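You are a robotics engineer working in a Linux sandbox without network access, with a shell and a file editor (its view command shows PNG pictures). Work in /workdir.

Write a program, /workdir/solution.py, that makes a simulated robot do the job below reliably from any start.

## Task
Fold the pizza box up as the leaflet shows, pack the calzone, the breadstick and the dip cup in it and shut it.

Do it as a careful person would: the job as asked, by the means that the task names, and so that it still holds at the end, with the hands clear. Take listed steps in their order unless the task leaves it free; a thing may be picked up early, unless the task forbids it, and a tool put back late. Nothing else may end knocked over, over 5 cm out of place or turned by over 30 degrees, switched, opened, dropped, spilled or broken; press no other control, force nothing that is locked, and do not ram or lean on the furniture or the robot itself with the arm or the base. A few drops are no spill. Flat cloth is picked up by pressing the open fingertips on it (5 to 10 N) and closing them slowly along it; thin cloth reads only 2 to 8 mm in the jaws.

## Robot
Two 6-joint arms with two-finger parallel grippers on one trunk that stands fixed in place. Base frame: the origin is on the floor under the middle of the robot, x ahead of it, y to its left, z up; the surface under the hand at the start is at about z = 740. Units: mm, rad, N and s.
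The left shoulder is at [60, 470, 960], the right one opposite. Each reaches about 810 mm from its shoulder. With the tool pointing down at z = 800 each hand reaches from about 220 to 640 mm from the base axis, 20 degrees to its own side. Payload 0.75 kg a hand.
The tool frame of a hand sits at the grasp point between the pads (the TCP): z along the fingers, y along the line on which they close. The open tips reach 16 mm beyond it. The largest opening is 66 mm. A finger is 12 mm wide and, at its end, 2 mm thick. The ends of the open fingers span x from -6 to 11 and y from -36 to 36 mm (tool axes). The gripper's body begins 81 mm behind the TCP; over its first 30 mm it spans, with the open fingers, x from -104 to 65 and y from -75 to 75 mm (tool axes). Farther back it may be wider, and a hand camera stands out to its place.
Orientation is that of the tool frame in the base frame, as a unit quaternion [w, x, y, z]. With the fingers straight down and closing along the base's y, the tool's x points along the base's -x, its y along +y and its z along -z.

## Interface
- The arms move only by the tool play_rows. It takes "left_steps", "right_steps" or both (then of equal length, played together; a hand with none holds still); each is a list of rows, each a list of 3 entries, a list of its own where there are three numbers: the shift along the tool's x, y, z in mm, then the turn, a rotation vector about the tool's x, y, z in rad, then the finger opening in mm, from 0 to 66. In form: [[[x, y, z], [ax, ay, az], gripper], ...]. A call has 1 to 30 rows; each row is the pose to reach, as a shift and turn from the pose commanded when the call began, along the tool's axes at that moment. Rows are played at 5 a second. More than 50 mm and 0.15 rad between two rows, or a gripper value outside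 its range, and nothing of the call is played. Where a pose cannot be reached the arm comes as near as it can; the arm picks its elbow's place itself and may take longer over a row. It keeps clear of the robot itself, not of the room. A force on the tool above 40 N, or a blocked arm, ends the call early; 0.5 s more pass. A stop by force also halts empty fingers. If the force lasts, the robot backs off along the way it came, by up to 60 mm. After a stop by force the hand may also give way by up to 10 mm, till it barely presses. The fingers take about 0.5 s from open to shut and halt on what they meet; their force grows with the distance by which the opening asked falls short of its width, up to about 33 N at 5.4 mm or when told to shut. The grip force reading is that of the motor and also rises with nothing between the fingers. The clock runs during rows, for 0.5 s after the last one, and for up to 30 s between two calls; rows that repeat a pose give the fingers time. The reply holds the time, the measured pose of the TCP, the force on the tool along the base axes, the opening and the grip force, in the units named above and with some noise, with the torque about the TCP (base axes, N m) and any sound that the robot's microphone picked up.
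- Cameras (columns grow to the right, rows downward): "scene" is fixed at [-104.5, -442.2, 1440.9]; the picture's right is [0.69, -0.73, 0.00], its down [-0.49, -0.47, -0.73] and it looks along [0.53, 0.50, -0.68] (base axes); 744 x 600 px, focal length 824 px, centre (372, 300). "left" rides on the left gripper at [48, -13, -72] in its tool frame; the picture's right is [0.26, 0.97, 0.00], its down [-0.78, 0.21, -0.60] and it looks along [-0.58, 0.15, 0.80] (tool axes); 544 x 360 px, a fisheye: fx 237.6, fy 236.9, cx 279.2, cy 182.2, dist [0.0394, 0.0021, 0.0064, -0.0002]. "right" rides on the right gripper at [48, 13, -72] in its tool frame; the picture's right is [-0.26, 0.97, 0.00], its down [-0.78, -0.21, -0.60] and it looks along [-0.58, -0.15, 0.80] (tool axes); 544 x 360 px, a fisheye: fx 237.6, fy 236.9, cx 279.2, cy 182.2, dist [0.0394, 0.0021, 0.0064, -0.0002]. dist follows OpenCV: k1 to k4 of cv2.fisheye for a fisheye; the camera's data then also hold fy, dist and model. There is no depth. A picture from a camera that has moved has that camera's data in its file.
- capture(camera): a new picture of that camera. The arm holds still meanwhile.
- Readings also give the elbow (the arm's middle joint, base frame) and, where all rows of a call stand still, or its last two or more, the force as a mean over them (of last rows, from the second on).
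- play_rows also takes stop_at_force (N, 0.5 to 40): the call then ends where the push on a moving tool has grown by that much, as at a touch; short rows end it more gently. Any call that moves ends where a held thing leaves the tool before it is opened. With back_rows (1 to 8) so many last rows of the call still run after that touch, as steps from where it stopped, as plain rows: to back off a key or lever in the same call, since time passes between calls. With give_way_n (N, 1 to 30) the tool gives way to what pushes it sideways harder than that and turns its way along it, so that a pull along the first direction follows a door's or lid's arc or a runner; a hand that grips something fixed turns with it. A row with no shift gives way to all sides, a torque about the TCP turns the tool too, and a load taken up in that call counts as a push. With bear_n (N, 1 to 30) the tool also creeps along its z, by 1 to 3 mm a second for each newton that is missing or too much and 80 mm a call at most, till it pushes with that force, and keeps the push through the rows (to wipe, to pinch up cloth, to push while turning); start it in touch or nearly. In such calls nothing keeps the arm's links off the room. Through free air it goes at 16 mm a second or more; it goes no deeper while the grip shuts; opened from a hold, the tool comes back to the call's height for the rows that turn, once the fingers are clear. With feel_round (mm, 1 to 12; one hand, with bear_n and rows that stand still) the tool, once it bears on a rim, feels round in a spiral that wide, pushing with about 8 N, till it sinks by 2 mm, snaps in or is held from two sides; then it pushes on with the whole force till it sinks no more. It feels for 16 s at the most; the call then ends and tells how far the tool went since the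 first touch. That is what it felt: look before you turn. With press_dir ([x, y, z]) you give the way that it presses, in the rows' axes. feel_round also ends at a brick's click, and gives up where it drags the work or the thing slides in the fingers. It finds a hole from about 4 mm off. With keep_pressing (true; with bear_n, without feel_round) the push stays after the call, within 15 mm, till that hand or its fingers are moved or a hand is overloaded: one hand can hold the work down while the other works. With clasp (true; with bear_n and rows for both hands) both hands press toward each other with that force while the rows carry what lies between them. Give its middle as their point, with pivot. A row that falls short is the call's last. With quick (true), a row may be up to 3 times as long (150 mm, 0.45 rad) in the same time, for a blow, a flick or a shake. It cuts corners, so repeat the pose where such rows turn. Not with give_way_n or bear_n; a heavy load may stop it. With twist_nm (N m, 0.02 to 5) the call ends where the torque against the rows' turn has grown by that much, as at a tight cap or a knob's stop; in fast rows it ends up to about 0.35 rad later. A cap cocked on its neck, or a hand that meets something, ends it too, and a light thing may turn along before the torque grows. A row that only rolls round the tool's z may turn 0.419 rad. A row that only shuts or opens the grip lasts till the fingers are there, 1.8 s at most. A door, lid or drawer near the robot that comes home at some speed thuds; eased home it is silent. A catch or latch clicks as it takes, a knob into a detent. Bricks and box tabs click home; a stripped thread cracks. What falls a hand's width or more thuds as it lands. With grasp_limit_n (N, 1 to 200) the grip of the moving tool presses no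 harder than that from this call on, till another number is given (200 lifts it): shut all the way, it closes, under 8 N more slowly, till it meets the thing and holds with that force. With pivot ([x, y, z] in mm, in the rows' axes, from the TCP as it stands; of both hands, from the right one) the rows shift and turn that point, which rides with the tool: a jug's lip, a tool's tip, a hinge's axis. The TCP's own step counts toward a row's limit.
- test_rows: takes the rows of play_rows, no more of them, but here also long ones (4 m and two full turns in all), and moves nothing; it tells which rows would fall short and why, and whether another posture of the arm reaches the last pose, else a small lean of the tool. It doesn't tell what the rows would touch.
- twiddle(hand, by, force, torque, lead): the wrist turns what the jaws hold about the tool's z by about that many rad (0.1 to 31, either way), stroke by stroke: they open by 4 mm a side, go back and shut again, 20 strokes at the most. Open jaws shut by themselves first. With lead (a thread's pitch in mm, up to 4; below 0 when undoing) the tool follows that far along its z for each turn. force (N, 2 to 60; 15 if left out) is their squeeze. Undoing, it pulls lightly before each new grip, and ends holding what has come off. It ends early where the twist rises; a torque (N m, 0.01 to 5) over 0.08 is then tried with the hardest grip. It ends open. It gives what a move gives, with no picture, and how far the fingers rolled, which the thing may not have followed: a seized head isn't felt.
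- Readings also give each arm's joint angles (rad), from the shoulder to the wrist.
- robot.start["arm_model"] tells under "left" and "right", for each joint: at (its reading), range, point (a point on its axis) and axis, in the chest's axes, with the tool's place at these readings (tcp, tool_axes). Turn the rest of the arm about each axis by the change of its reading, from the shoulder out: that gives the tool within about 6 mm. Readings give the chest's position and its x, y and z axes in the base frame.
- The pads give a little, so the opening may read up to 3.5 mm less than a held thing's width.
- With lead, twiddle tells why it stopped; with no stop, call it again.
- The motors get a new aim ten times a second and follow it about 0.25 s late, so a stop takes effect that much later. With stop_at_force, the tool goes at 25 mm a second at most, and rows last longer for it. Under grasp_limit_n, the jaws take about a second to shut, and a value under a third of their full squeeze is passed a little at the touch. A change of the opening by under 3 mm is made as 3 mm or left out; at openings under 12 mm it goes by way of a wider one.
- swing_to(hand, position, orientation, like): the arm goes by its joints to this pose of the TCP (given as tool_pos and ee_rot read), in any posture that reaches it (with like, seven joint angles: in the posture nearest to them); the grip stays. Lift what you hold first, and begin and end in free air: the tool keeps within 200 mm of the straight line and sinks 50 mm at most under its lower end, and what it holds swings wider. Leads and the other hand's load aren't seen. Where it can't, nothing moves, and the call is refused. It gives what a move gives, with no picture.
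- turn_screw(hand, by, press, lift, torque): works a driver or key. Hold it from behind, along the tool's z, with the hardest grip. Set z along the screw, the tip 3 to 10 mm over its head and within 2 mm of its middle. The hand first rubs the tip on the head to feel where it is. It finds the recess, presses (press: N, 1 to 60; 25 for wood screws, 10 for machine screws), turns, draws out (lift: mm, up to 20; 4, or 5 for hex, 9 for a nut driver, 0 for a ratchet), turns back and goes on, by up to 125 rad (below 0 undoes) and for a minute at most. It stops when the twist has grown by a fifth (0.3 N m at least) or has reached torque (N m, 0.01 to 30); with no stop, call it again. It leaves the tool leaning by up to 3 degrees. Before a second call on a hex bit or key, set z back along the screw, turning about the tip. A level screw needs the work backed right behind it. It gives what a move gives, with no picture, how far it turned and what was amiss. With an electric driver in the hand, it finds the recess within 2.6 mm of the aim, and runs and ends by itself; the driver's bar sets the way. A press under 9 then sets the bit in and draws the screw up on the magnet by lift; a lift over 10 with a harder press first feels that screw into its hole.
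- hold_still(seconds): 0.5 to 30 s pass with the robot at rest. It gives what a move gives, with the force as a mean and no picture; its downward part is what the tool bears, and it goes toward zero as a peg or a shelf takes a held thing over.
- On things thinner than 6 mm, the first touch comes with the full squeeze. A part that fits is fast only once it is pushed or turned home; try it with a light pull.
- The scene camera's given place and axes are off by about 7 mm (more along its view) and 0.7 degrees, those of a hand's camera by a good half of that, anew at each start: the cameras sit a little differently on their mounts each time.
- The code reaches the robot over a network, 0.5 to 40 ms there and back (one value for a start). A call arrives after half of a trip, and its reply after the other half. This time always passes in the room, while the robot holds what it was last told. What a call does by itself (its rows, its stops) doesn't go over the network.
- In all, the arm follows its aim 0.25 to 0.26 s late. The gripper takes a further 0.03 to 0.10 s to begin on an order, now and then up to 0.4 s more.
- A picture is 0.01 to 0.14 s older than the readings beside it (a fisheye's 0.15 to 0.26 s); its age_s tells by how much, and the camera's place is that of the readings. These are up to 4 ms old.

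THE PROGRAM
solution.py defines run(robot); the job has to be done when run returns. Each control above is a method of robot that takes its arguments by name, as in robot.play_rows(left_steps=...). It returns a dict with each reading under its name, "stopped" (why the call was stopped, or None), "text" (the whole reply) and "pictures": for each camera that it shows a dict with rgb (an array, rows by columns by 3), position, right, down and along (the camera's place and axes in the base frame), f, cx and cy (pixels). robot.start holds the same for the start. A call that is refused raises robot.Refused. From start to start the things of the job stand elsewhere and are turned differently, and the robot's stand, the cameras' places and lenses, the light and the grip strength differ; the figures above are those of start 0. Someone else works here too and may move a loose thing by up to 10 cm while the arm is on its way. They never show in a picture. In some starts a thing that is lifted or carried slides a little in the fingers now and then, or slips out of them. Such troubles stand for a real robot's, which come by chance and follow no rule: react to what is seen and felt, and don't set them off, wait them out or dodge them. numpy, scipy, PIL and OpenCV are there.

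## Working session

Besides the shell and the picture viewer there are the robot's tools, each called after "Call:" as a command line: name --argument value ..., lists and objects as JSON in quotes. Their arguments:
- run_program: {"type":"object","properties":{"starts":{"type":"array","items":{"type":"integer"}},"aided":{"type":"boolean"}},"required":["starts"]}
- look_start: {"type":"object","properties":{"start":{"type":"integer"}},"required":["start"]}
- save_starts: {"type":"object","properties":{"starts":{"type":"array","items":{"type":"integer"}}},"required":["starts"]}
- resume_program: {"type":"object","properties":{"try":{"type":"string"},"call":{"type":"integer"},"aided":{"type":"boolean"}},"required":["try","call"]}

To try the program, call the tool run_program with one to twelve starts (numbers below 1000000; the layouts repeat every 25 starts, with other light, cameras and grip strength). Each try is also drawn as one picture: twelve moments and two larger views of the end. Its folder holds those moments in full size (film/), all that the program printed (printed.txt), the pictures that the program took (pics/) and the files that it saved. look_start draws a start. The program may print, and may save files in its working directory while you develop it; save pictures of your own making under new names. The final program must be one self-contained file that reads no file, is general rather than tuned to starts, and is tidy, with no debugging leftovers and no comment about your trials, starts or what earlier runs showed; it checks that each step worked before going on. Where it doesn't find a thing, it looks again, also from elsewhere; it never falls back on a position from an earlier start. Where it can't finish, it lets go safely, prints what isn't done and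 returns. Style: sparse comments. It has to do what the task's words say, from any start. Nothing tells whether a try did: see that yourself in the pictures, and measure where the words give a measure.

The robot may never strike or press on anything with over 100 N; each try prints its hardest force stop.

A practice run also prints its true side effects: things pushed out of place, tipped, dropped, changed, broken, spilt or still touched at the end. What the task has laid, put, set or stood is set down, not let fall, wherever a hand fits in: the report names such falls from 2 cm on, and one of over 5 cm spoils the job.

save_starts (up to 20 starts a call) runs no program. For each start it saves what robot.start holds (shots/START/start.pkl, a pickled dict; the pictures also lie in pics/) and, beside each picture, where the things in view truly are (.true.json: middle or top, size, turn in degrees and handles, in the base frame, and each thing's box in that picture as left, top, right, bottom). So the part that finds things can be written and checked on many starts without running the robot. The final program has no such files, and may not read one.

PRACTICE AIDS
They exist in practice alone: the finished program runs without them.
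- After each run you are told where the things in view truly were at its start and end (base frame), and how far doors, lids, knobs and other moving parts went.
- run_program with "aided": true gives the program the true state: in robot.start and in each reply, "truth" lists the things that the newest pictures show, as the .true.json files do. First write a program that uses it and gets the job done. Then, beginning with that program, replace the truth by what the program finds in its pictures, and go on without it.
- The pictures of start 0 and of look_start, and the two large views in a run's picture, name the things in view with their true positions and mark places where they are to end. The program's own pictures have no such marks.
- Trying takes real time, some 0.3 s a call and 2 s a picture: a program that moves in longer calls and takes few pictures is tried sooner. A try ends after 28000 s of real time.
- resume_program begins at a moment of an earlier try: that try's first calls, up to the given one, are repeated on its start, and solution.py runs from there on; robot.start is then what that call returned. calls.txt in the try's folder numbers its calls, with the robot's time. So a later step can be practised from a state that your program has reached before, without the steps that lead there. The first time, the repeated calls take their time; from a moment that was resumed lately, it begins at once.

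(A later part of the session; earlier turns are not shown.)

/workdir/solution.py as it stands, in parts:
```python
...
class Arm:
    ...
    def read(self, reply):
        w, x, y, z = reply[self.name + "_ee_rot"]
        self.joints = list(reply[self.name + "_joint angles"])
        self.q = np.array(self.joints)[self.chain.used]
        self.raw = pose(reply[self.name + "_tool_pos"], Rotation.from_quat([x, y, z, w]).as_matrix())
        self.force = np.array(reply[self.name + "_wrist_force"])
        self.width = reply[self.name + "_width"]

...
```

```bash
cd /workdir && cat fin.sh && ./fin.sh && wc -l solution.py && python3 -c "import ast,sys; ast.parse(open('solution.py').read()); print('ok')" && sed -n 1,330p solution.py
```

```text
#!/bin/bash
cd /workdir; python3 - <<'P'
parts = [open(f'src/{n}.py').read().strip('\n') for n in 'kin2 box2 arm view eyes ops job main'.split()]
open('solution.py', 'w').write('\n\n\n'.join(parts) + '\n')
P
python3 -m py_compile solution.py; wc solution.py
 1851 11841 95567 solution.py
1851 solution.py
ok
from collections import namedtuple
from contextlib import suppress

import numpy as np
import cv2
from scipy.optimize import least_squares
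from scipy.spatial import cKDTree
from scipy.spatial.distance import cdist
from scipy.spatial.transform import Rotation

X, Y, Z = np.eye(3)
rad, deg = np.radians, np.degrees


def unit(v):
    v = np.asarray(v, float)
    return v / np.linalg.norm(v)


def turn(vector):
    return cv2.Rodrigues(np.asarray(vector, float))[0]


def turn_of(R):
    return Rotation.from_matrix(R).as_rotvec()


def cross(a, b):
    return np.array([a[1] * b[2] - a[2] * b[1], a[2] * b[0] - a[0] * b[2], a[0] * b[1] - a[1] * b[0]])


def pose(p=(0, 0, 0), R=None):
    T = np.eye(4)
    T[:3, 3] = p
    if R is not None:
        T[:3, :3] = R
    return T


def inv(T):
    return pose(-T[:3, :3].T @ T[:3, 3], T[:3, :3].T)


def apply(T, points):
    return np.asarray(points, float) @ T[:3, :3].T + T[:3, 3]


def about(point, axis, angle):
    R = turn(np.asarray(axis, float) * angle)
    return pose(np.asarray(point, float) - R @ point, R)


def axes(z, y):
    z = unit(z)
    y = unit(y - z * np.dot(y, z))
    return np.column_stack([cross(y, z), y, z])


def blend(A, B, s):
    R = A[:3, :3] @ turn(s * turn_of(A[:3, :3].T @ B[:3, :3]))
    return pose(A[:3, 3] + s * (B[:3, 3] - A[:3, 3]), R)


def gap(A, B):
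    return np.linalg.norm(A[:3, 3] - B[:3, 3]), np.linalg.norm(turn_of(A[:3, :3].T @ B[:3, :3]))


class Chain:
    """Kinematics of one arm, from the robot's arm model."""

    def __init__(self, model, chest):
        used = [i for i, a in enumerate(model["axis"]) if np.linalg.norm(a) > 0.5]
        self.used = used
        self.limits = np.array(model["range"])[used]
        point = np.array(model["point"])[used] + chest
        axis = np.array(model["axis"])[used]
        self.shoulder = point[1]
        self.upper = np.linalg.norm(point[2] - point[1])
        self.fore = np.linalg.norm(point[4] - point[2])
        self.hand = np.linalg.norm(np.array(model["tcp"]) + chest - point[4])
        self.bend = np.arccos((point[2] - point[1])[2] / self.upper) - model["at"][1]
        self.sign = np.sign(axis[0][2])

    def links(self, q):
        """Elbow, wrist, tool pose and the joints' axes."""
        R0 = turn(Z * self.sign * q[0])
        elbow = self.shoulder + R0 @ turn(Y * (q[1] + self.bend)) @ Z * self.upper
        R2 = R0 @ turn(Y * (q[1] + q[2]))
        wrist = elbow + R2[:, 2] * self.fore
        R3 = R2 @ turn(Z * self.sign * q[3])
        R = R3 @ turn(Y * q[4]) @ turn(Z * self.sign * q[5])
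        axis = [Z * self.sign, R0[:, 1], R0[:, 1], R2[:, 2] * self.sign, R3[:, 1], R[:, 2] * self.sign]
        return elbow, wrist, pose(wrist + R[:, 2] * self.hand, R), np.array(axis)

    def tool(self, q):
        return self.links(q)[2]

    def solve(self, T):
        """The elbow-up joint angles that reach T, or None."""
        d = T[:3, 3] - T[:3, 2] * self.hand - self.shoulder
        reach = np.linalg.norm(d)
        if not 150 < reach < self.upper + self.fore - 1:
            return None
        heading = np.arctan2(d[1], d[0])
        lean = np.arccos(d[2] / reach)
        a = np.arccos((self.upper ** 2 + reach ** 2 - self.fore ** 2) / (2 * self.upper * reach))
        b = np.arccos((self.fore ** 2 + reach ** 2 - self.upper ** 2) / (2 * self.fore * reach))
        W = (turn(Z * heading) @ turn(Y * (lean + b))).T @ T[:3, :3]
        return np.array([self.sign * heading, lean - a - self.bend, a + b + self.bend,
                         self.sign * np.arctan2(W[1, 2], W[0, 2]),
                         np.arccos(np.clip(W[2, 2], -1, 1)),
                         self.sign * np.arctan2(W[2, 1], -W[2, 0])])


TABLE = 740.0
CARD = 3.0


def mirrored(half):
    return half + [(-x, y) for x, y in half[::-1]]


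def blank():
    """Each panel's parent, outward direction, crease distance and outline on the flat blank."""
    panels = {
        "base": (None, (0, 0), 0, mirrored([(86.5, -91.5), (86.5, 91.5)])),
        "front": ("base", (0, -1), 91.5, mirrored([(86.5, -142.6), (86.5, -91.5)])),
        "top": ("front", (0, -1), 142.6, mirrored([(83.8, -149.4), (83.8, -142.6)])),
        "inner": ("top", (0, -1), 149.4, mirrored([(80.8, -198.7), (83.8, -149.4)])),
        "back": ("base", (0, 1), 91.5, mirrored([(86.5, 91.5), (86.5, 142.8)])),
        "lid": ("back", (0, 1), 142.8, mirrored([(82, 142.8), (82, 316.2)])),
        "flap": ("lid", (0, 1), 316.2, mirrored([(77.4, 316.2), (65.5, 358.4)])),
    }
    for s, n in ((-1, "near "), (1, "far ")):
        for name, parent, out, crease, outline in (
            ("side", "base", (s, 0), 86.5, [(86.5, -88.2), (137.6, -88.2), (137.6, 88.2), (86.5, 88.2)]),
            ("front ear", n + "side", (0, -1), 88.2,
             [(88.5, -148), (125.7, -148), (135.7, -128.2), (135.7, -88.2), (88.5, -88.2)]),
            ("back ear", n + "side", (0, 1), 88.2,
             [(88.5, 88.2), (135.7, 88.2), (135.7, 126.8), (125.7, 146.6), (88.5, 146.6)]),
            ("wing", "lid", (s, 0), 82,
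             [(82, 147), (94.6, 152.6), (105.9, 163.4), (115.7, 178.2), (125.1, 196.6), (125.1, 292.3), (82, 309.4)]),
        ):
            panels[n + name] = (parent, out, crease, [(s * x, y) for x, y in outline[::s]])
    return {name: Panel(*p) for name, p in panels.items()}


class Panel:
    def __init__(self, parent, out, crease, outline):
        self.parent = parent
        self.out = np.array([*out, 0.0])
        self.along = np.cross(self.out, Z)
        self.hinge = self.out * crease + Z * CARD / 2
        self.outline = np.array(outline, float)
        self.span = (self.outline @ self.out[:2]).max() - crease
        self.length = np.ptp(self.outline @ self.along[:2])
        edge = np.roll(self.outline, -1, 0) - self.outline
        self.normals = edge[:, ::-1] * [1, -1] / np.linalg.norm(edge, axis=1)[:, None]
        self.reach = np.sum(self.normals * self.outline, 1)
        rim = [np.linspace(a, a + e, int(np.linalg.norm(e) / 9) + 1, endpoint=False) for a, e in zip(self.outline, edge)]
        grid = np.mgrid[-140:140:20, -200:360:20].reshape(2, -1).T
        self.rim = np.insert(np.vstack(rim), 2, CARD / 2, 1)
        self.cloud = np.insert(np.vstack([*rim, grid[self.covers(grid, -5)]]), 2, CARD / 2, 1)

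    def point(self, across, radius, height=0.0):
        """A point of the flat blank: along the crease (as x or y), out from it and above the underside."""
        return np.abs(self.along) * across + self.hinge + self.out * radius + Z * (height - CARD / 2)

    def covers(self, points, margin=0.0):
        return np.all(points[..., :2] @ self.normals.T - self.reach < margin, -1)


PANELS = blank()
CREASES = list(PANELS)[1:]
RIM = np.vstack([panel.rim for panel in PANELS.values()])
RIM_STEP = np.vstack([np.roll(panel.rim, -1, 0) - panel.rim for panel in PANELS.values()])
RIM_PANEL = np.concatenate([[i] * len(panel.rim) for i, panel in enumerate(PANELS.values())])


class Box:
    def __init__(self, place, angles=None):
        self.place = place
        self.angles = {name: 0.0 for name in PANELS} | (angles or {})
        self.frames, self.cloud = {}, None

    def bent(self, angles):
        return Box(self.place, self.angles | angles)

    def varied(self, x):
        """Shifted (mm) and turned (degrees) in its own axes, and with each crease bent further."""
        angles = {name: max(self.angles[name] + a, -80 if name.endswith("ear") else -5) for name, a in zip(CREASES, x[6:])}
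        return Box(self.place @ pose(x[:3], turn(rad(x[3:6]))), angles)

    def on_table(self):
        return Box(pose([*self.place[:2, 3], TABLE], turn(Z * rad(self.yaw))), self.angles)

    @property
    def yaw(self):
        return deg(np.arctan2(self.place[1, 0], self.place[0, 0]))

    def rim_frames(self):
        return np.array([self.frame(name) for name in PANELS])[RIM_PANEL]

    def frame(self, name):
        """From the flat blank to the room, for one panel."""
        panel = PANELS[name]
        if panel.parent is None:
            return self.place
        if name not in self.frames:
            self.frames[name] = self.frame(panel.parent) @ about(panel.hinge, panel.along, rad(self.angles[name]))
        return self.frames[name]

    def raised(self):
        """Points on the panels that stand off the table, and the panel of each."""
        if self.cloud is None:
            points = np.vstack([apply(self.frame(name), panel.cloud) for name, panel in PANELS.items()])
            names = np.concatenate([[name] * len(panel.cloud) for name, panel in PANELS.items()])
            high = points[:, 2] > TABLE + 8
            self.cloud = points[high], names[high]
        return self.cloud


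def finger_points(width):
    """Points on the edges of both fingers, in the tool frame."""
    s = np.arange(0, 60, 1.5)
    return np.vstack([np.column_stack([x, side * (width / 2 + y), 16 - s])
                      for x in (-3.5 - 0.28 * s, 8.5 + 0.17 * s) for y in (0.1 * s, 2 + 0.38 * s) for side in (-1, 1)])


def against(box, name, across, radius, R, width=0, torque=0.0, drop=0.0):
    """The step in which the fingers touch a panel's outer face, with their tips near the given spot."""
    panel, F = PANELS[name], box.frame(name)
    back = -F[:3, 2]
    if back[2] < 0:
        back = unit(back * [1, 1, 0])
    spot = apply(F, panel.point(across, radius))
    spot[2] = max(spot[2] - drop, TABLE + 5)
    T = pose(spot - R @ tip_corner(R, F[:3, 2], width), R)
    points = finger_points(width)
    flat, way = apply(inv(F) @ T, points), F[:3, :3].T @ back
    shift = flat[:, 2] / -way[2]
    flat += shift[:, None] * way
    shift -= 1000 * ~panel.covers(flat, 0.5)
    weight = np.exp((shift - shift.max()) / 0.5)
    weight /= weight.sum()
    T[:3, 3] += back * (shift.max() if shift.max() > -500 else 0)
    lever = max((weight @ flat - panel.hinge) @ panel.out, 20)
    push = F[:3, 2] * [1, 1, np.interp(F[2, 2], [-0.75, -0.3, 0, 0.1], [2.4, 1, 1, 0.55])]
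    return Step(T, width, push / (push @ F[:3, 2]) * torque / lever, weight @ points, box)


def beside(step, name, margin):
    """The step drawn back from a panel's outer face, so far that the fingers can rise past it."""
    F = step.box.frame(name)
    back = unit(-F[:3, 2] * [1, 1, 0])
    panel, fingers = apply(F, PANELS[name].cloud), apply(step.T, finger_points(step.width))
    near = (cdist(panel @ cross(back, Z)[:, None], fingers @ cross(back, Z)[:, None]) < 12) & (panel[:, 2:] > fingers[:, 2] - 4)
    overlap = (panel @ back)[:, None] - fingers @ back
    return step.moved(back * (overlap[near].max(initial=0) + margin))


STIFFNESS = np.array([75, 300, 310, 58, 115, 12]) * 1000
TIP = np.array([2.5, 0, 16])
PLATFORM = (175, 833)
BODY = np.array([(0, -52, -97, 27), (0, 52, -97, 27), (0, -18, -103, 32), (0, 18, -103, 32), (-79, 0, -105, 29),
                 (-45, 0, -115, 26), (48, 0, -82, 22), (0, 0, -135, 38), (0, 0, -168, 36), (0, 0, -200, 38)], float)
NOTHING = np.zeros((1, 3)), np.zeros(1)
KNUCKLES = np.array([14, 26, 40, 56, 74])


class Stuck(Exception):
    """The work cannot go on from here."""


class Again(Stuck):
    """This attempt went wrong; look, and make another."""


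class NoWay(Stuck):
    """A piece of work is out of reach; ease() tells its merit with the box elsewhere."""

    def __init__(self, text, ease):
        super().__init__(text)
        self.ease = ease


class Step:
    """A tool pose with its opening, the force to exert at a point of the tool, and the box's shape by then."""

    def __init__(self, T, width, push=(0, 0, 0), point=TIP, box=None):
        self.T, self.width, self.box = T, width, box
        self.push, self.point = np.array(push, float), np.array(point, float)

    def toward(self, other, s):
        point = self.point + s * (other.point - self.point)
        T = blend(self.T @ pose(self.point), other.T @ pose(other.point), s) @ pose(-point)
        return Step(T, self.width + s * (other.width - self.width), self.push + s * (other.push - self.push), point)

    def moved(self, shift=(0, 0, 0), width=None, push=(0, 0, 0)):
        return Step(pose(shift) @ self.T, self.width if width is None else width, push, self.point, self.box)


def finger(p, R, width, side=0, push=(0, 0, 0), order=None):
    """The step that puts one fingertip (or the middle between them) at p."""
    point = TIP + Y * side * width / 2
    return Step(pose(p - R @ point, R), width if order is None else order, push, point)


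def tip_corner(R, direction, width):
    """The point of the fingertips that is foremost in a direction."""
    return TIP + np.clip(8 * direction @ R, -1, 1) * [6, width / 2 + 2, 0]


def corner(p, R, width, push=(0, 0, 0)):
    """The step that puts the lowest corner of the fingertips at p."""
    point = tip_corner(R, -Z, width)
    return Step(pose(p - R @ point, R), width, push, point)


def leaning(heading, tilt, roll=0):
    """Tool axes with the wrist leaning toward a heading; the jaws are level at roll 0 and 180."""
    d = np.array([np.cos(rad(heading)), np.sin(rad(heading)), 0])
    return axes(-Z * np.cos(rad(tilt)) - d * np.sin(rad(tilt)), cross(d, Z)) @ turn(Z * rad(roll))


class Arm:
    def __init__(self, start, name):
        self.name = name
        self.chain = Chain(start["arm_model"][name], np.array(start["chest position"]))
        self.offset, self.mount, self.balance = np.zeros(6), np.zeros(6), None
```

```bash
cd /workdir && sed -n 330,760p solution.py
```

```text
        self.offset, self.mount, self.balance = np.zeros(6), np.zeros(6), None
        self.low = np.maximum(self.chain.limits[:, 0], [-9, -9, 0.3, -9, 0.2, -9])
        self.high = np.minimum(self.chain.limits[:, 1], [9, 9, 2.6, 9, 2.1, 9])
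        self.read(start)
        self.eye = apply(inv(self.raw), start["pictures"][name]["position"])
        self.sync()

    def read(self, reply):
        w, x, y, z = reply[self.name + "_ee_rot"]
        self.joints = list(reply[self.name + "_joint angles"])
        self.q = np.array(self.joints)[self.chain.used]
        self.raw = pose(reply[self.name + "_tool_pos"], Rotation.from_quat([x, y, z, w]).as_matrix())
        self.force = np.array(reply[self.name + "_wrist_force"])
        self.width = reply[self.name + "_width"]

    @property
    def at(self):
        return self.chain.tool(self.q + self.offset) @ inv(self.chain.tool(self.q)) @ self.raw

    def correct(self, offset, mount):
        self.aim, self.strain = self.aim + offset - self.offset, self.strain + offset - self.offset
        self.offset, self.mount = offset, mount
        self.step = Step(self.chain.tool(self.aim), self.step.width)

    def sync(self):
        self.step = Step(self.at, self.width)
        self.aim = self.strain = self.q + self.offset
        self.side = np.zeros(6)
        self.command, self.anchored = self.raw, False

    def room(self, q):
        """How far the joints are from their limits."""
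        return min((q - self.offset - self.low).min(), (self.high - q + self.offset).min())

    def balls(self, q, width):
        """Spheres that cover the fingers, the hand and the arm."""
        elbow, wrist, T, _ = self.chain.links(q)
        s = np.r_[KNUCKLES, KNUCKLES]
        side = np.repeat([-1, 1], len(KNUCKLES))
        fingers = np.column_stack([2.5 - 0.055 * s, side * (width / 2 + 0.2 * s), 16 - s, 4.5 + 0.19 * s])
        hand = np.vstack([fingers, BODY])
        links = [a + (b - a) * k for a, b in ((wrist, elbow), (elbow, self.chain.shoulder)) for k in np.arange(1, 7) / 6]
        return np.vstack([apply(T, hand[:, :3]), links]), np.r_[hand[:, 3], np.full(len(links), 42)]

    def posture(self, step, near=None):
        q = self.chain.solve(step.T)
        if q is None or near is not None and np.abs(q - near).max() > 0.9:
            raise Stuck(f"the {self.name} arm cannot reach {step.T[:3, 3].round()}")
        return q

    def lead(self, step):
        """The pose to command so that the soft arm ends in the step, with its force."""
        q = self.posture(step, self.aim)
        elbow, wrist, T, axis = self.chain.links(q)
        pivot = np.array([self.chain.shoulder] * 2 + [elbow] + [wrist] * 3)
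        bend = np.cross(apply(T, step.point) - pivot, step.push)
        bend = np.sum(axis * bend, 1) / STIFFNESS
        load = np.sum(axis * np.cross(wrist + 90 * T[:3, 2] - pivot, -Z), 1) / 1000
        strain = q + 0.05 * bend
        self.side = np.clip(self.side + (strain - self.strain) / 0.001, -1, 1)
        self.aim, self.step, self.strain = q, step, strain
        sag = load * [0, 0.041, 0.027, 0.11, 0.04, 0]
        rub = np.array([0.0016, 0.004 + 0.021 * abs(load[1]), 0.007, 0.0036, 0.0037, 0.0035])
        rub *= np.where(self.side * bend < 0, np.maximum(0, 1 - np.abs(bend) / rub), 1)
        return self.chain.tool(q - self.offset - sag + bend + rub * self.side)

    def line(self, goals, pace=25, angle=0.1):
        a, steps = self.step, []
        for b in goals:
            d, t = gap(a.T, b.T)
            n = int(max(d / pace, t / angle, np.linalg.norm(b.push - a.push) / 6)) + 1
            steps += [a.toward(b, (i + 1) / n) for i in range(n)]
            a = b
        return steps


class Rig:
    """Moves both arms, clear of each other and of the room."""

    def __init__(self, robot):
        self.robot = robot
        self.left, self.right = Arm(robot.start, "left"), Arm(robot.start, "right")
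        self.box = None
        self.behind, self.aisle = 560, -80
        self.loose, self.packed = np.empty((0, 4)), {}
        self.clicks = 0

    def other(self, arm):
        return self.right if arm is self.left else self.left

    def take(self, reply):
        self.left.read(reply)
        self.right.read(reply)
        self.clicks += str(reply.get("heard", "")).count("click")

    def anchor(self, arm):
        """Make the commanded pose known again; rows are counted from it."""
        command = arm.lead(arm.step)
        x, y, z, w = Rotation.from_matrix(command[:3, :3]).as_quat()
        try:
            reply = self.robot.swing_to(hand=arm.name, position=command[:3, 3].tolist(), orientation=[w, x, y, z], like=arm.joints)
        except self.robot.Refused:
            return
        self.take(reply)
        if reply["stopped"]:
            arm.sync()
        else:
            arm.command, arm.anchored = command, True

    def recover(self, moved):
        """A stop lets both arms go slack: anchor them, and bring an arm that stood still back to its work."""
        kept = {arm: arm.step for arm in (self.left, self.right) if arm not in moved}
        for arm in (self.left, self.right):
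            arm.sync()
        for arm in (self.left, self.right):
            self.anchor(arm)
        for arm, step in kept.items():
            if np.any(step.push):
                self.play({arm: arm.line([step.moved(), step], 5)}, again=False)

    def play(self, plans, again=True, **options):
        """Play steps on one or both arms; False if that was cut short."""
        rows, last = [], {arm: arm.command for arm in plans}
        for j in range(max(map(len, plans.values()))):
            steps = {arm: plan[min(j, len(plan) - 1)] for arm, plan in plans.items()}
            poses = {arm: arm.lead(step) for arm, step in steps.items()}
            n = int(max(np.max(np.array(gap(last[arm], poses[arm])) / (48, 0.145)) for arm in plans)) + 1
            rows += [{arm: (blend(last[arm], poses[arm], (i + 1) / n), steps[arm].width) for arm in plans} for i in range(n)]
            last = poses
        for i in range(0, len(rows), 30):
            part, call = rows[i:i + 30], {}
            for arm in plans:
                moves = [(inv(arm.command) @ row[arm][0], row[arm][1]) for row in part]
                call[arm.name + "_steps"] = [[D[:3, 3].tolist(), turn_of(D[:3, :3]).tolist(), float(np.clip(width, 0, 66))]
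                                             for D, width in moves]
                arm.command = part[-1][arm][0]
            reply = self.robot.play_rows(**call, **options)
            self.take(reply)
            if reply["stopped"] or any("out of reach" in key for key in reply):
                self.recover(plans if again else (self.left, self.right))
                return False
        return True

    def do(self, plans, **options):
        if not self.play(plans, **options):
            raise Again("a move was cut short")

    def go(self, arm, *goals, pace=25, angle=0.1, **options):
        self.do({arm: arm.line(goals, pace, angle)}, **options)

    def grip(self, arm, width, rows=2, **options):
        self.do({arm: [arm.step.moved(width=width, push=arm.step.push)] * rows}, **options)

    @staticmethod
    def apart(a, b):
        return (cdist(a[0], b[0]) - a[1][:, None] - b[1]).min() - 10

    def clearance(self, arm, q, width, box=None, touch=(), beside=None):
        """The least room to spare around the arm, in mm; the fingers may touch the named panels."""
        centre, radius = arm.balls(q, width)
        n = 2 * len(KNUCKLES)
        x, z = centre[:, 0], centre[:, 2]
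        out = np.column_stack([x - PLATFORM[0], z - PLATFORM[1]])
        platform = np.linalg.norm(np.maximum(out, 0), axis=1) + np.minimum(out.max(1), 0)
        leaflet = (self.behind + 0.75 * (z - TABLE) - x) * 0.8
        leaflet += np.maximum(0, self.aisle - centre[:, 1]) * 3
        room = [(platform - radius).min() - 4, (leaflet - radius).min(), (z - radius)[n:].min() - TABLE - 8]
        room.append((np.linalg.norm(centre - arm.chain.shoulder, axis=1) - radius)[:n + len(BODY)].min() - 130)
        if beside is None:
            beside = self.other(arm).balls(self.other(arm).aim, self.other(arm).step.width)
        room.append(self.apart((centre, radius), beside))
        box = box or self.box
        for balls in [self.loose] + [np.c_[apply(box.place, balls[:, :3]), balls[:, 3]] for balls in self.packed.values()]:
            room.append((cdist(centre, balls[:, :3]) - radius[:, None] - balls[:, 3]).min(initial=99) - 4)
        if box is not None and len(box.raised()[0]):
            points, names = box.raised()
            apart = cdist(centre[:n + len(BODY)], points) - radius[:n + len(BODY), None]
            apart[n:] -= 5
            apart[:n, np.isin(names, touch)] = np.inf
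            room.append(apart.min())
        return min(room)

    def merit(self, arm, steps, touch=(), beside=None):
        """How comfortably the arm can go through the steps; below zero it cannot."""
        merit, last = 1.0, None
        for step in steps:
            q = arm.chain.solve(step.T)
            if q is None or last is not None and np.abs(q - last).max() > 2:
                return -9
            merit, last = min(merit, (arm.room(q) - 0.03) / 0.15), q
            if merit < 0:
                return merit - 1
        for step in steps:
            merit = min(merit, self.clearance(arm, arm.chain.solve(step.T), step.width, step.box, touch, beside) / 15)
            if merit < -1:
                break
        return merit

    def choose(self, arm, ways, steps_of, touch=(), beside=None):
        """Of (cost, way) pairs, the way with the best merit for its cost; None if none is possible."""
        best, found = -np.inf, None
        for cost, way in sorted(ways, key=lambda pair: pair[0]):
            if 1 - cost <= best:
                break
            merit = self.merit(arm, steps_of(way), touch, beside)
            if merit >= 0 and merit - cost > best:
                best, found = merit - cost, way
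        return found

    def route(self, arm, goal, width):
        """Joint postures that lead to the goal through free air."""
        def between(a, b, fine=1.0):
            n = int(np.abs((b - a) / [0.045, 0.045, 0.045, 0.09, 0.09, 0.11]).max() * fine) + 1
            return [a + (b - a) * (i + 1) / n for i in range(n)]

        def free(a, b):
            return all(self.clearance(arm, q, width) >= least and arm.chain.tool(q)[2, 3] > floor for q in between(a, b, 0.8))

        start = arm.aim
        least = min(10, self.clearance(arm, start, width) - 2, self.clearance(arm, goal, width) - 2)
        floor = min(TABLE + 70, arm.chain.tool(start)[2, 3] - 4, arm.chain.tool(goal)[2, 3] - 4)
        if free(start, goal):
            return between(start, goal)
        random = np.random.default_rng(0)
        for spread in np.linspace(0.1, 1, 150):
            lift = spread * random.normal([-0.3, -0.5, 0.1, 0, 0, 0], [0.3, 0.25, 0.25, 0.3, 0.3, 0.3])
            share = random.uniform(0, 0.5)
            a, b = (np.clip(start + (goal - start) * s + lift, arm.low + 0.15, arm.high - 0.15) for s in (share, 1 - share))
            if free(start, a) and free(b, goal) and free(a, b):
                return between(start, a) + between(a, b) + between(b, goal)
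        raise Stuck(f"the {self.name} arm finds no free way")

    def park(self, arm):
        self.travel(arm, Step(pose([330, 440 * np.sign(arm.chain.shoulder[1]), 960], axes(-Z, Y)), 40))

    def travel(self, arm, goal):
        q, other = arm.posture(goal), self.other(arm)
        if self.apart(arm.balls(q, goal.width), other.balls(other.aim, other.step.width)) < 0 and not np.any(other.step.push):
            self.park(other)
        for _ in range(3):
            if not arm.anchored:
                self.anchor(arm)
            path = self.route(arm, q, max(goal.width, arm.step.width))
            steps = [Step(arm.chain.tool(p), goal.width) for p in [arm.aim, *path, q]]
            if self.play({arm: steps}) and arm.anchored:
                arm.step = goal
                return
        raise Stuck(f"the {arm.name} arm is held up on its way")


GROUND = np.insert(np.mgrid[140:800:8, -450:760:8].transpose(1, 2, 0), 2, TABLE, 2).astype(float)


def each(frames, points):
    return np.einsum("nij,nj->ni", frames[:, :3, :3], points) + frames[:, :3, 3]


def sample(image, pixels):
    pixels = np.clip(pixels, -9, 9999).astype(np.float32)
    return cv2.remap(image, pixels[..., 0], pixels[..., 1], cv2.INTER_LINEAR)


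def spread(shift, yaw, height=1.0, tilt=0.25, creases={}):
    """How far the box may be from where it is thought to be, in the terms of Box.varied."""
    return np.array([shift, shift, height, tilt, tilt, yaw] + [creases.get(name, 0) for name in CREASES], float)


class View:
    """A hand camera's picture. Green minus blue tells card from table, in shade as well as in light."""

    def __init__(self, picture, arm, other):
        self.lens, self.arm, self.q = picture, arm, arm.q
        self.read = pose(picture["position"], np.column_stack([picture[key] for key in ("right", "down", "along")]))
        self.camera = self.placed(arm.offset, arm.mount)
        self.open = self.unhidden(other).astype(np.float32)
        rgb = cv2.GaussianBlur(picture["rgb"].astype(np.float32), (0, 0), 0.7)
        if arm.balance is None:
            arm.balance = self.balance(rgb)
        red, green, blue = cv2.split(rgb if arm.balance is None else rgb * arm.balance)
        self.yellow, self.red, self.bright = green - blue, red - green, red
        self.clear = self.open * (red > 40)
        tan = (self.yellow > 38) & (self.red < 0.92 * self.yellow) & (self.clear > 0)
        self.level = np.median(self.yellow[tan]) if tan.any() else 60.0
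        reddish = np.clip(self.red - 0.85 * self.yellow - 4, 0, None)
        full = self.level * np.interp(red, [45, 95], [0.62, 1])
        self.card = np.clip((self.yellow - 2 * reddish - 10) / (full - 10), 0, 1.1).astype(np.float32)
        self.vote = np.clip(3 * self.card - 1.8, -1, 1) * self.clear
        self.coarse = cv2.resize(self.vote, np.array(self.vote.shape[::-1]) // 2, interpolation=cv2.INTER_AREA)

    def balance(self, rgb):
        """The gains that take the camera's colour cast off the grey table."""
        pixels = self.project(GROUND[20:52, 20:-15])
        colours = sample(rgb, pixels)[sample(self.open, pixels) > 0.99]
        colours = colours[colours.min(1) > 55]
        if len(colours) < 400:
            return None
        warmth = np.log(colours[:, 0] / colours[:, 2])
        table, card = np.percentile(warmth, [8, 85])
        if card - table < 0.42:
            return None
        grey = colours[warmth < table + 0.25]
        grey = np.median(grey[grey[:, 1] >= np.median(grey[:, 1])], 0)
        return np.float32([1.035, 1, 0.945] * (grey[1] / grey))

    def placed(self, offset, mount):
        """The camera's true pose, given the errors of the joint readings and of its mount."""
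        tool = self.arm.chain.tool
        return tool(self.q + offset) @ inv(tool(self.q)) @ self.read @ pose(mount[:3], turn(mount[3:]))

    def project(self, points):
        p = (points - self.camera[:3, 3]) @ self.camera[:3, :3]
        off = np.hypot(p[..., 0], p[..., 1]) + 1e-9
        angle = np.minimum(np.arctan2(off, p[..., 2]), 1.9)
        scale = angle * np.polyval([*self.lens["dist"][::-1], 1], angle ** 2) / off
        return p[..., :2] * scale[..., None] * [self.lens["f"], self.lens["fy"]] + [self.lens["cx"], self.lens["cy"]]

    def on_plane(self, pixels, height):
        """The points at a height that the pixels show."""
        p = (pixels - [self.lens["cx"], self.lens["cy"]]) / [self.lens["f"], self.lens["fy"]]
        off = angle = np.linalg.norm(p, axis=-1, keepdims=True) + 1e-9
        for _ in range(6):
            angle = off / np.polyval([*self.lens["dist"][::-1], 1], angle ** 2)
        rays = np.concatenate([p / off * np.sin(angle), np.cos(angle)], -1) @ self.camera[:3, :3].T
        return self.camera[:3, 3] + rays * (height - self.camera[2, 3]) / np.minimum(rays[..., 2:], -0.01)

    def unhidden(self, other):
        """Where neither the lens's rim nor the own fingers nor the other arm are in the way."""
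        mask = np.zeros(self.lens["rgb"].shape[:2], np.uint8)
        cv2.circle(mask, (int(self.lens["cx"]), int(self.lens["cy"])), int(1.1 * self.lens["f"]), 1, -1)
        s = np.linspace(-3, 85, 30)
        for side in (-1, 1):
            edges = [np.column_stack([x, side * (self.arm.width / 2 + y), 16 - s])
                     for x in (-6 - 0.4 * s, 11 + 0.24 * s) for y in (0.05 * s - 2, 5 + 0.5 * s)]
            outline = self.project(apply(self.arm.at, np.vstack(edges)))
            cv2.fillConvexPoly(mask, cv2.convexHull(outline.astype(np.int32)), 0)
        centres, radii = other.balls(other.q + other.offset, other.width)
        sizes = 1.15 * self.lens["f"] * (radii + 4) / np.linalg.norm(centres - self.camera[:3, 3], axis=1)
        for pixel, size in zip(self.project(centres).astype(int).tolist(), sizes):
            cv2.circle(mask, pixel, int(size), 0, -1)
        return mask

    def silhouette(self, box, shrink=1):
        pixels = ((self.project(each(box.rim_frames(), RIM)) + 0.5) / shrink - 0.5) * 8
        mask = np.zeros(np.array(self.vote.shape) // shrink, np.uint8)
        for outline in np.split(pixels.astype(np.int32), np.flatnonzero(np.diff(RIM_PANEL)) + 1):
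            cv2.fillPoly(mask, [outline], 1, shift=3)
        return mask

    def edges(self, box, radius):
        """Points of the box's outline: where on the blank, where seen, the outward direction, and whether found."""
        frames, flat = box.rim_frames(), RIM + RIM_STEP / 2
        outward = np.cross(RIM_STEP, Z)
        eye = np.einsum("nji,nj->ni", frames[:, :3, :3], self.camera[:3, 3] - each(frames, flat))
        flat[:, 2] -= CARD / 2 * np.sign(np.sum(eye * outward, 1) * eye[:, 2])
        pixels = self.project(each(frames, flat))
        along = self.project(each(frames, flat + 0.01 * RIM_STEP)) - pixels
        along /= np.linalg.norm(along, axis=1)[:, None] + 1e-12
        normal = along[:, ::-1] * [-1, 1] * np.sign(eye[:, 2:])
        s = np.arange(-radius - 3, radius + 3.1, 0.5)
        line = pixels[:, None] + normal[:, None] * s[:, None]
        mask = self.silhouette(box).astype(np.float32)
        around = pixels[:, None] + normal[:, None] * np.array([-3, 2.5, 5])[:, None]
        shown = np.all(np.abs(sample(mask, around) - [1, 0, 0]) < 0.1, 1) & np.all(sample(self.clear, around) > 0.99, 1)
        card = np.mean([sample(self.card, line + k * along[:, None]) for k in (-1.5, 0, 1.5)], 0)
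        clear = sample(self.clear, line) > 0.99
        slope = card[:, 4:-8] - card[:, 8:-4]
        fitting = (card[:, :-12] > 0.65) & (card[:, 12:] < 0.55) & clear[:, :-12] & clear[:, 12:]
        score = slope * fitting * np.exp(-0.5 * (s[6:-6] / radius) ** 2)
        i, k = np.arange(len(flat)), np.clip(score.argmax(1), 1, score.shape[1] - 2)
        a, b, c = slope[i, k - 1], slope[i, k], slope[i, k + 1]
        offset = s[6:-6][k] + 0.5 * np.clip(0.5 * (a - c) / np.minimum(a - 2 * b + c, -1e-6), -1, 1)
        return flat, pixels + normal * offset[:, None], normal, shown, shown & (score[i, k] > 0.12)

    def fit(self, box, sigma, x=None, radii=(9, 6, 4, 3, 3)):
        """Fit the box's outline to the picture's edges."""
        x = np.zeros(len(sigma)) if x is None else x
        free = np.diag(sigma)[sigma > 0]
        for radius in radii:
            flat, seen, normal, shown, found = self.edges(box.varied(x), radius)

            def miss(x):
                return np.sum((self.project(each(box.varied(x).rim_frames(), flat)) - seen) * normal, 1)[found]

            for _ in range(2):
                error = miss(x)
                J = np.array([(miss(x + 1e-3 * d) - error) * 1e3 for d in free])
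                weight = (radius / 3) ** -2 / (1 + (error * 3 / radius) ** 2) ** 2
                information = J * weight @ J.T + np.eye(len(free))
                x = x - np.linalg.solve(information, J * weight @ error + x[sigma > 0] / sigma[sigma > 0]) @ free
        votes = self.vote[self.silhouette(box.varied(x)) > 0]
        return Fit(box, x, np.sum(np.abs(miss(x)) < 2), shown.sum(), np.sum(votes < -0.9) / (np.sum(votes != 0) + 500),
                   free.T @ np.linalg.inv(information) @ free)


class Fit:
    """A fitted box, the outline points that agree among those in view, and the part of it that shows no card."""

    def __init__(self, box, x, hits, shown, stray, covariance=None):
        self.box, self.x, self.hits, self.shown, self.stray, self.covariance = box.varied(x), x, hits, shown, stray, covariance
        self.share = hits / max(shown, 1)


def search(views, box, sigma, earlier=None, rounds=10, crowd=120):
    """The variation of the box, or of its earlier shape, whose silhouettes cover the most card and the least else."""
    def score(x):
        varied = box.varied(x)
        return sum(np.sum(view.coarse * view.silhouette(varied, 2)) for view in views) - 2 * np.sum((x[free] / sigma[free]) ** 2)

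    random, free = np.random.default_rng(0), sigma > 3
    undone = np.r_[np.zeros(6), [(earlier or box).angles[name] - box.angles[name] for name in CREASES]] * free
    best, width = np.outer([0, 0.5, 1], undone), sigma * free
    for _ in range(rounds):
        tries = np.vstack([best, best[random.integers(len(best), size=crowd)] + width * random.normal(size=(crowd, len(sigma)))])
        best = np.array(sorted(tries, key=score, reverse=True)[:8])
        width = 0.4 * width + 0.4 * best.std(0)
    return best[0]


def rescan(views, box, sigma, fits):
    """Try each doubtful crease through its whole range, with the box placed as each picture has it."""
    found = np.array([fit.x for fit in fits])
    for i in 6 + np.flatnonzero(sigma[6:] > 10):
        def score(turns):
            found[:, i] = turns
            cover = sum(np.sum(view.coarse * view.silhouette(box.varied(x), 2)) for view, x in zip(views, found))
            return cover - 2 * np.mean(found[:, i] / sigma[i]) ** 2

        fitted, best = found[:, i].copy(), max(np.arange(-3, 3, 0.1) * sigma[i], key=score)
        found[:, i] = best if score(best) > score(fitted) + 5 else fitted
    return found
```

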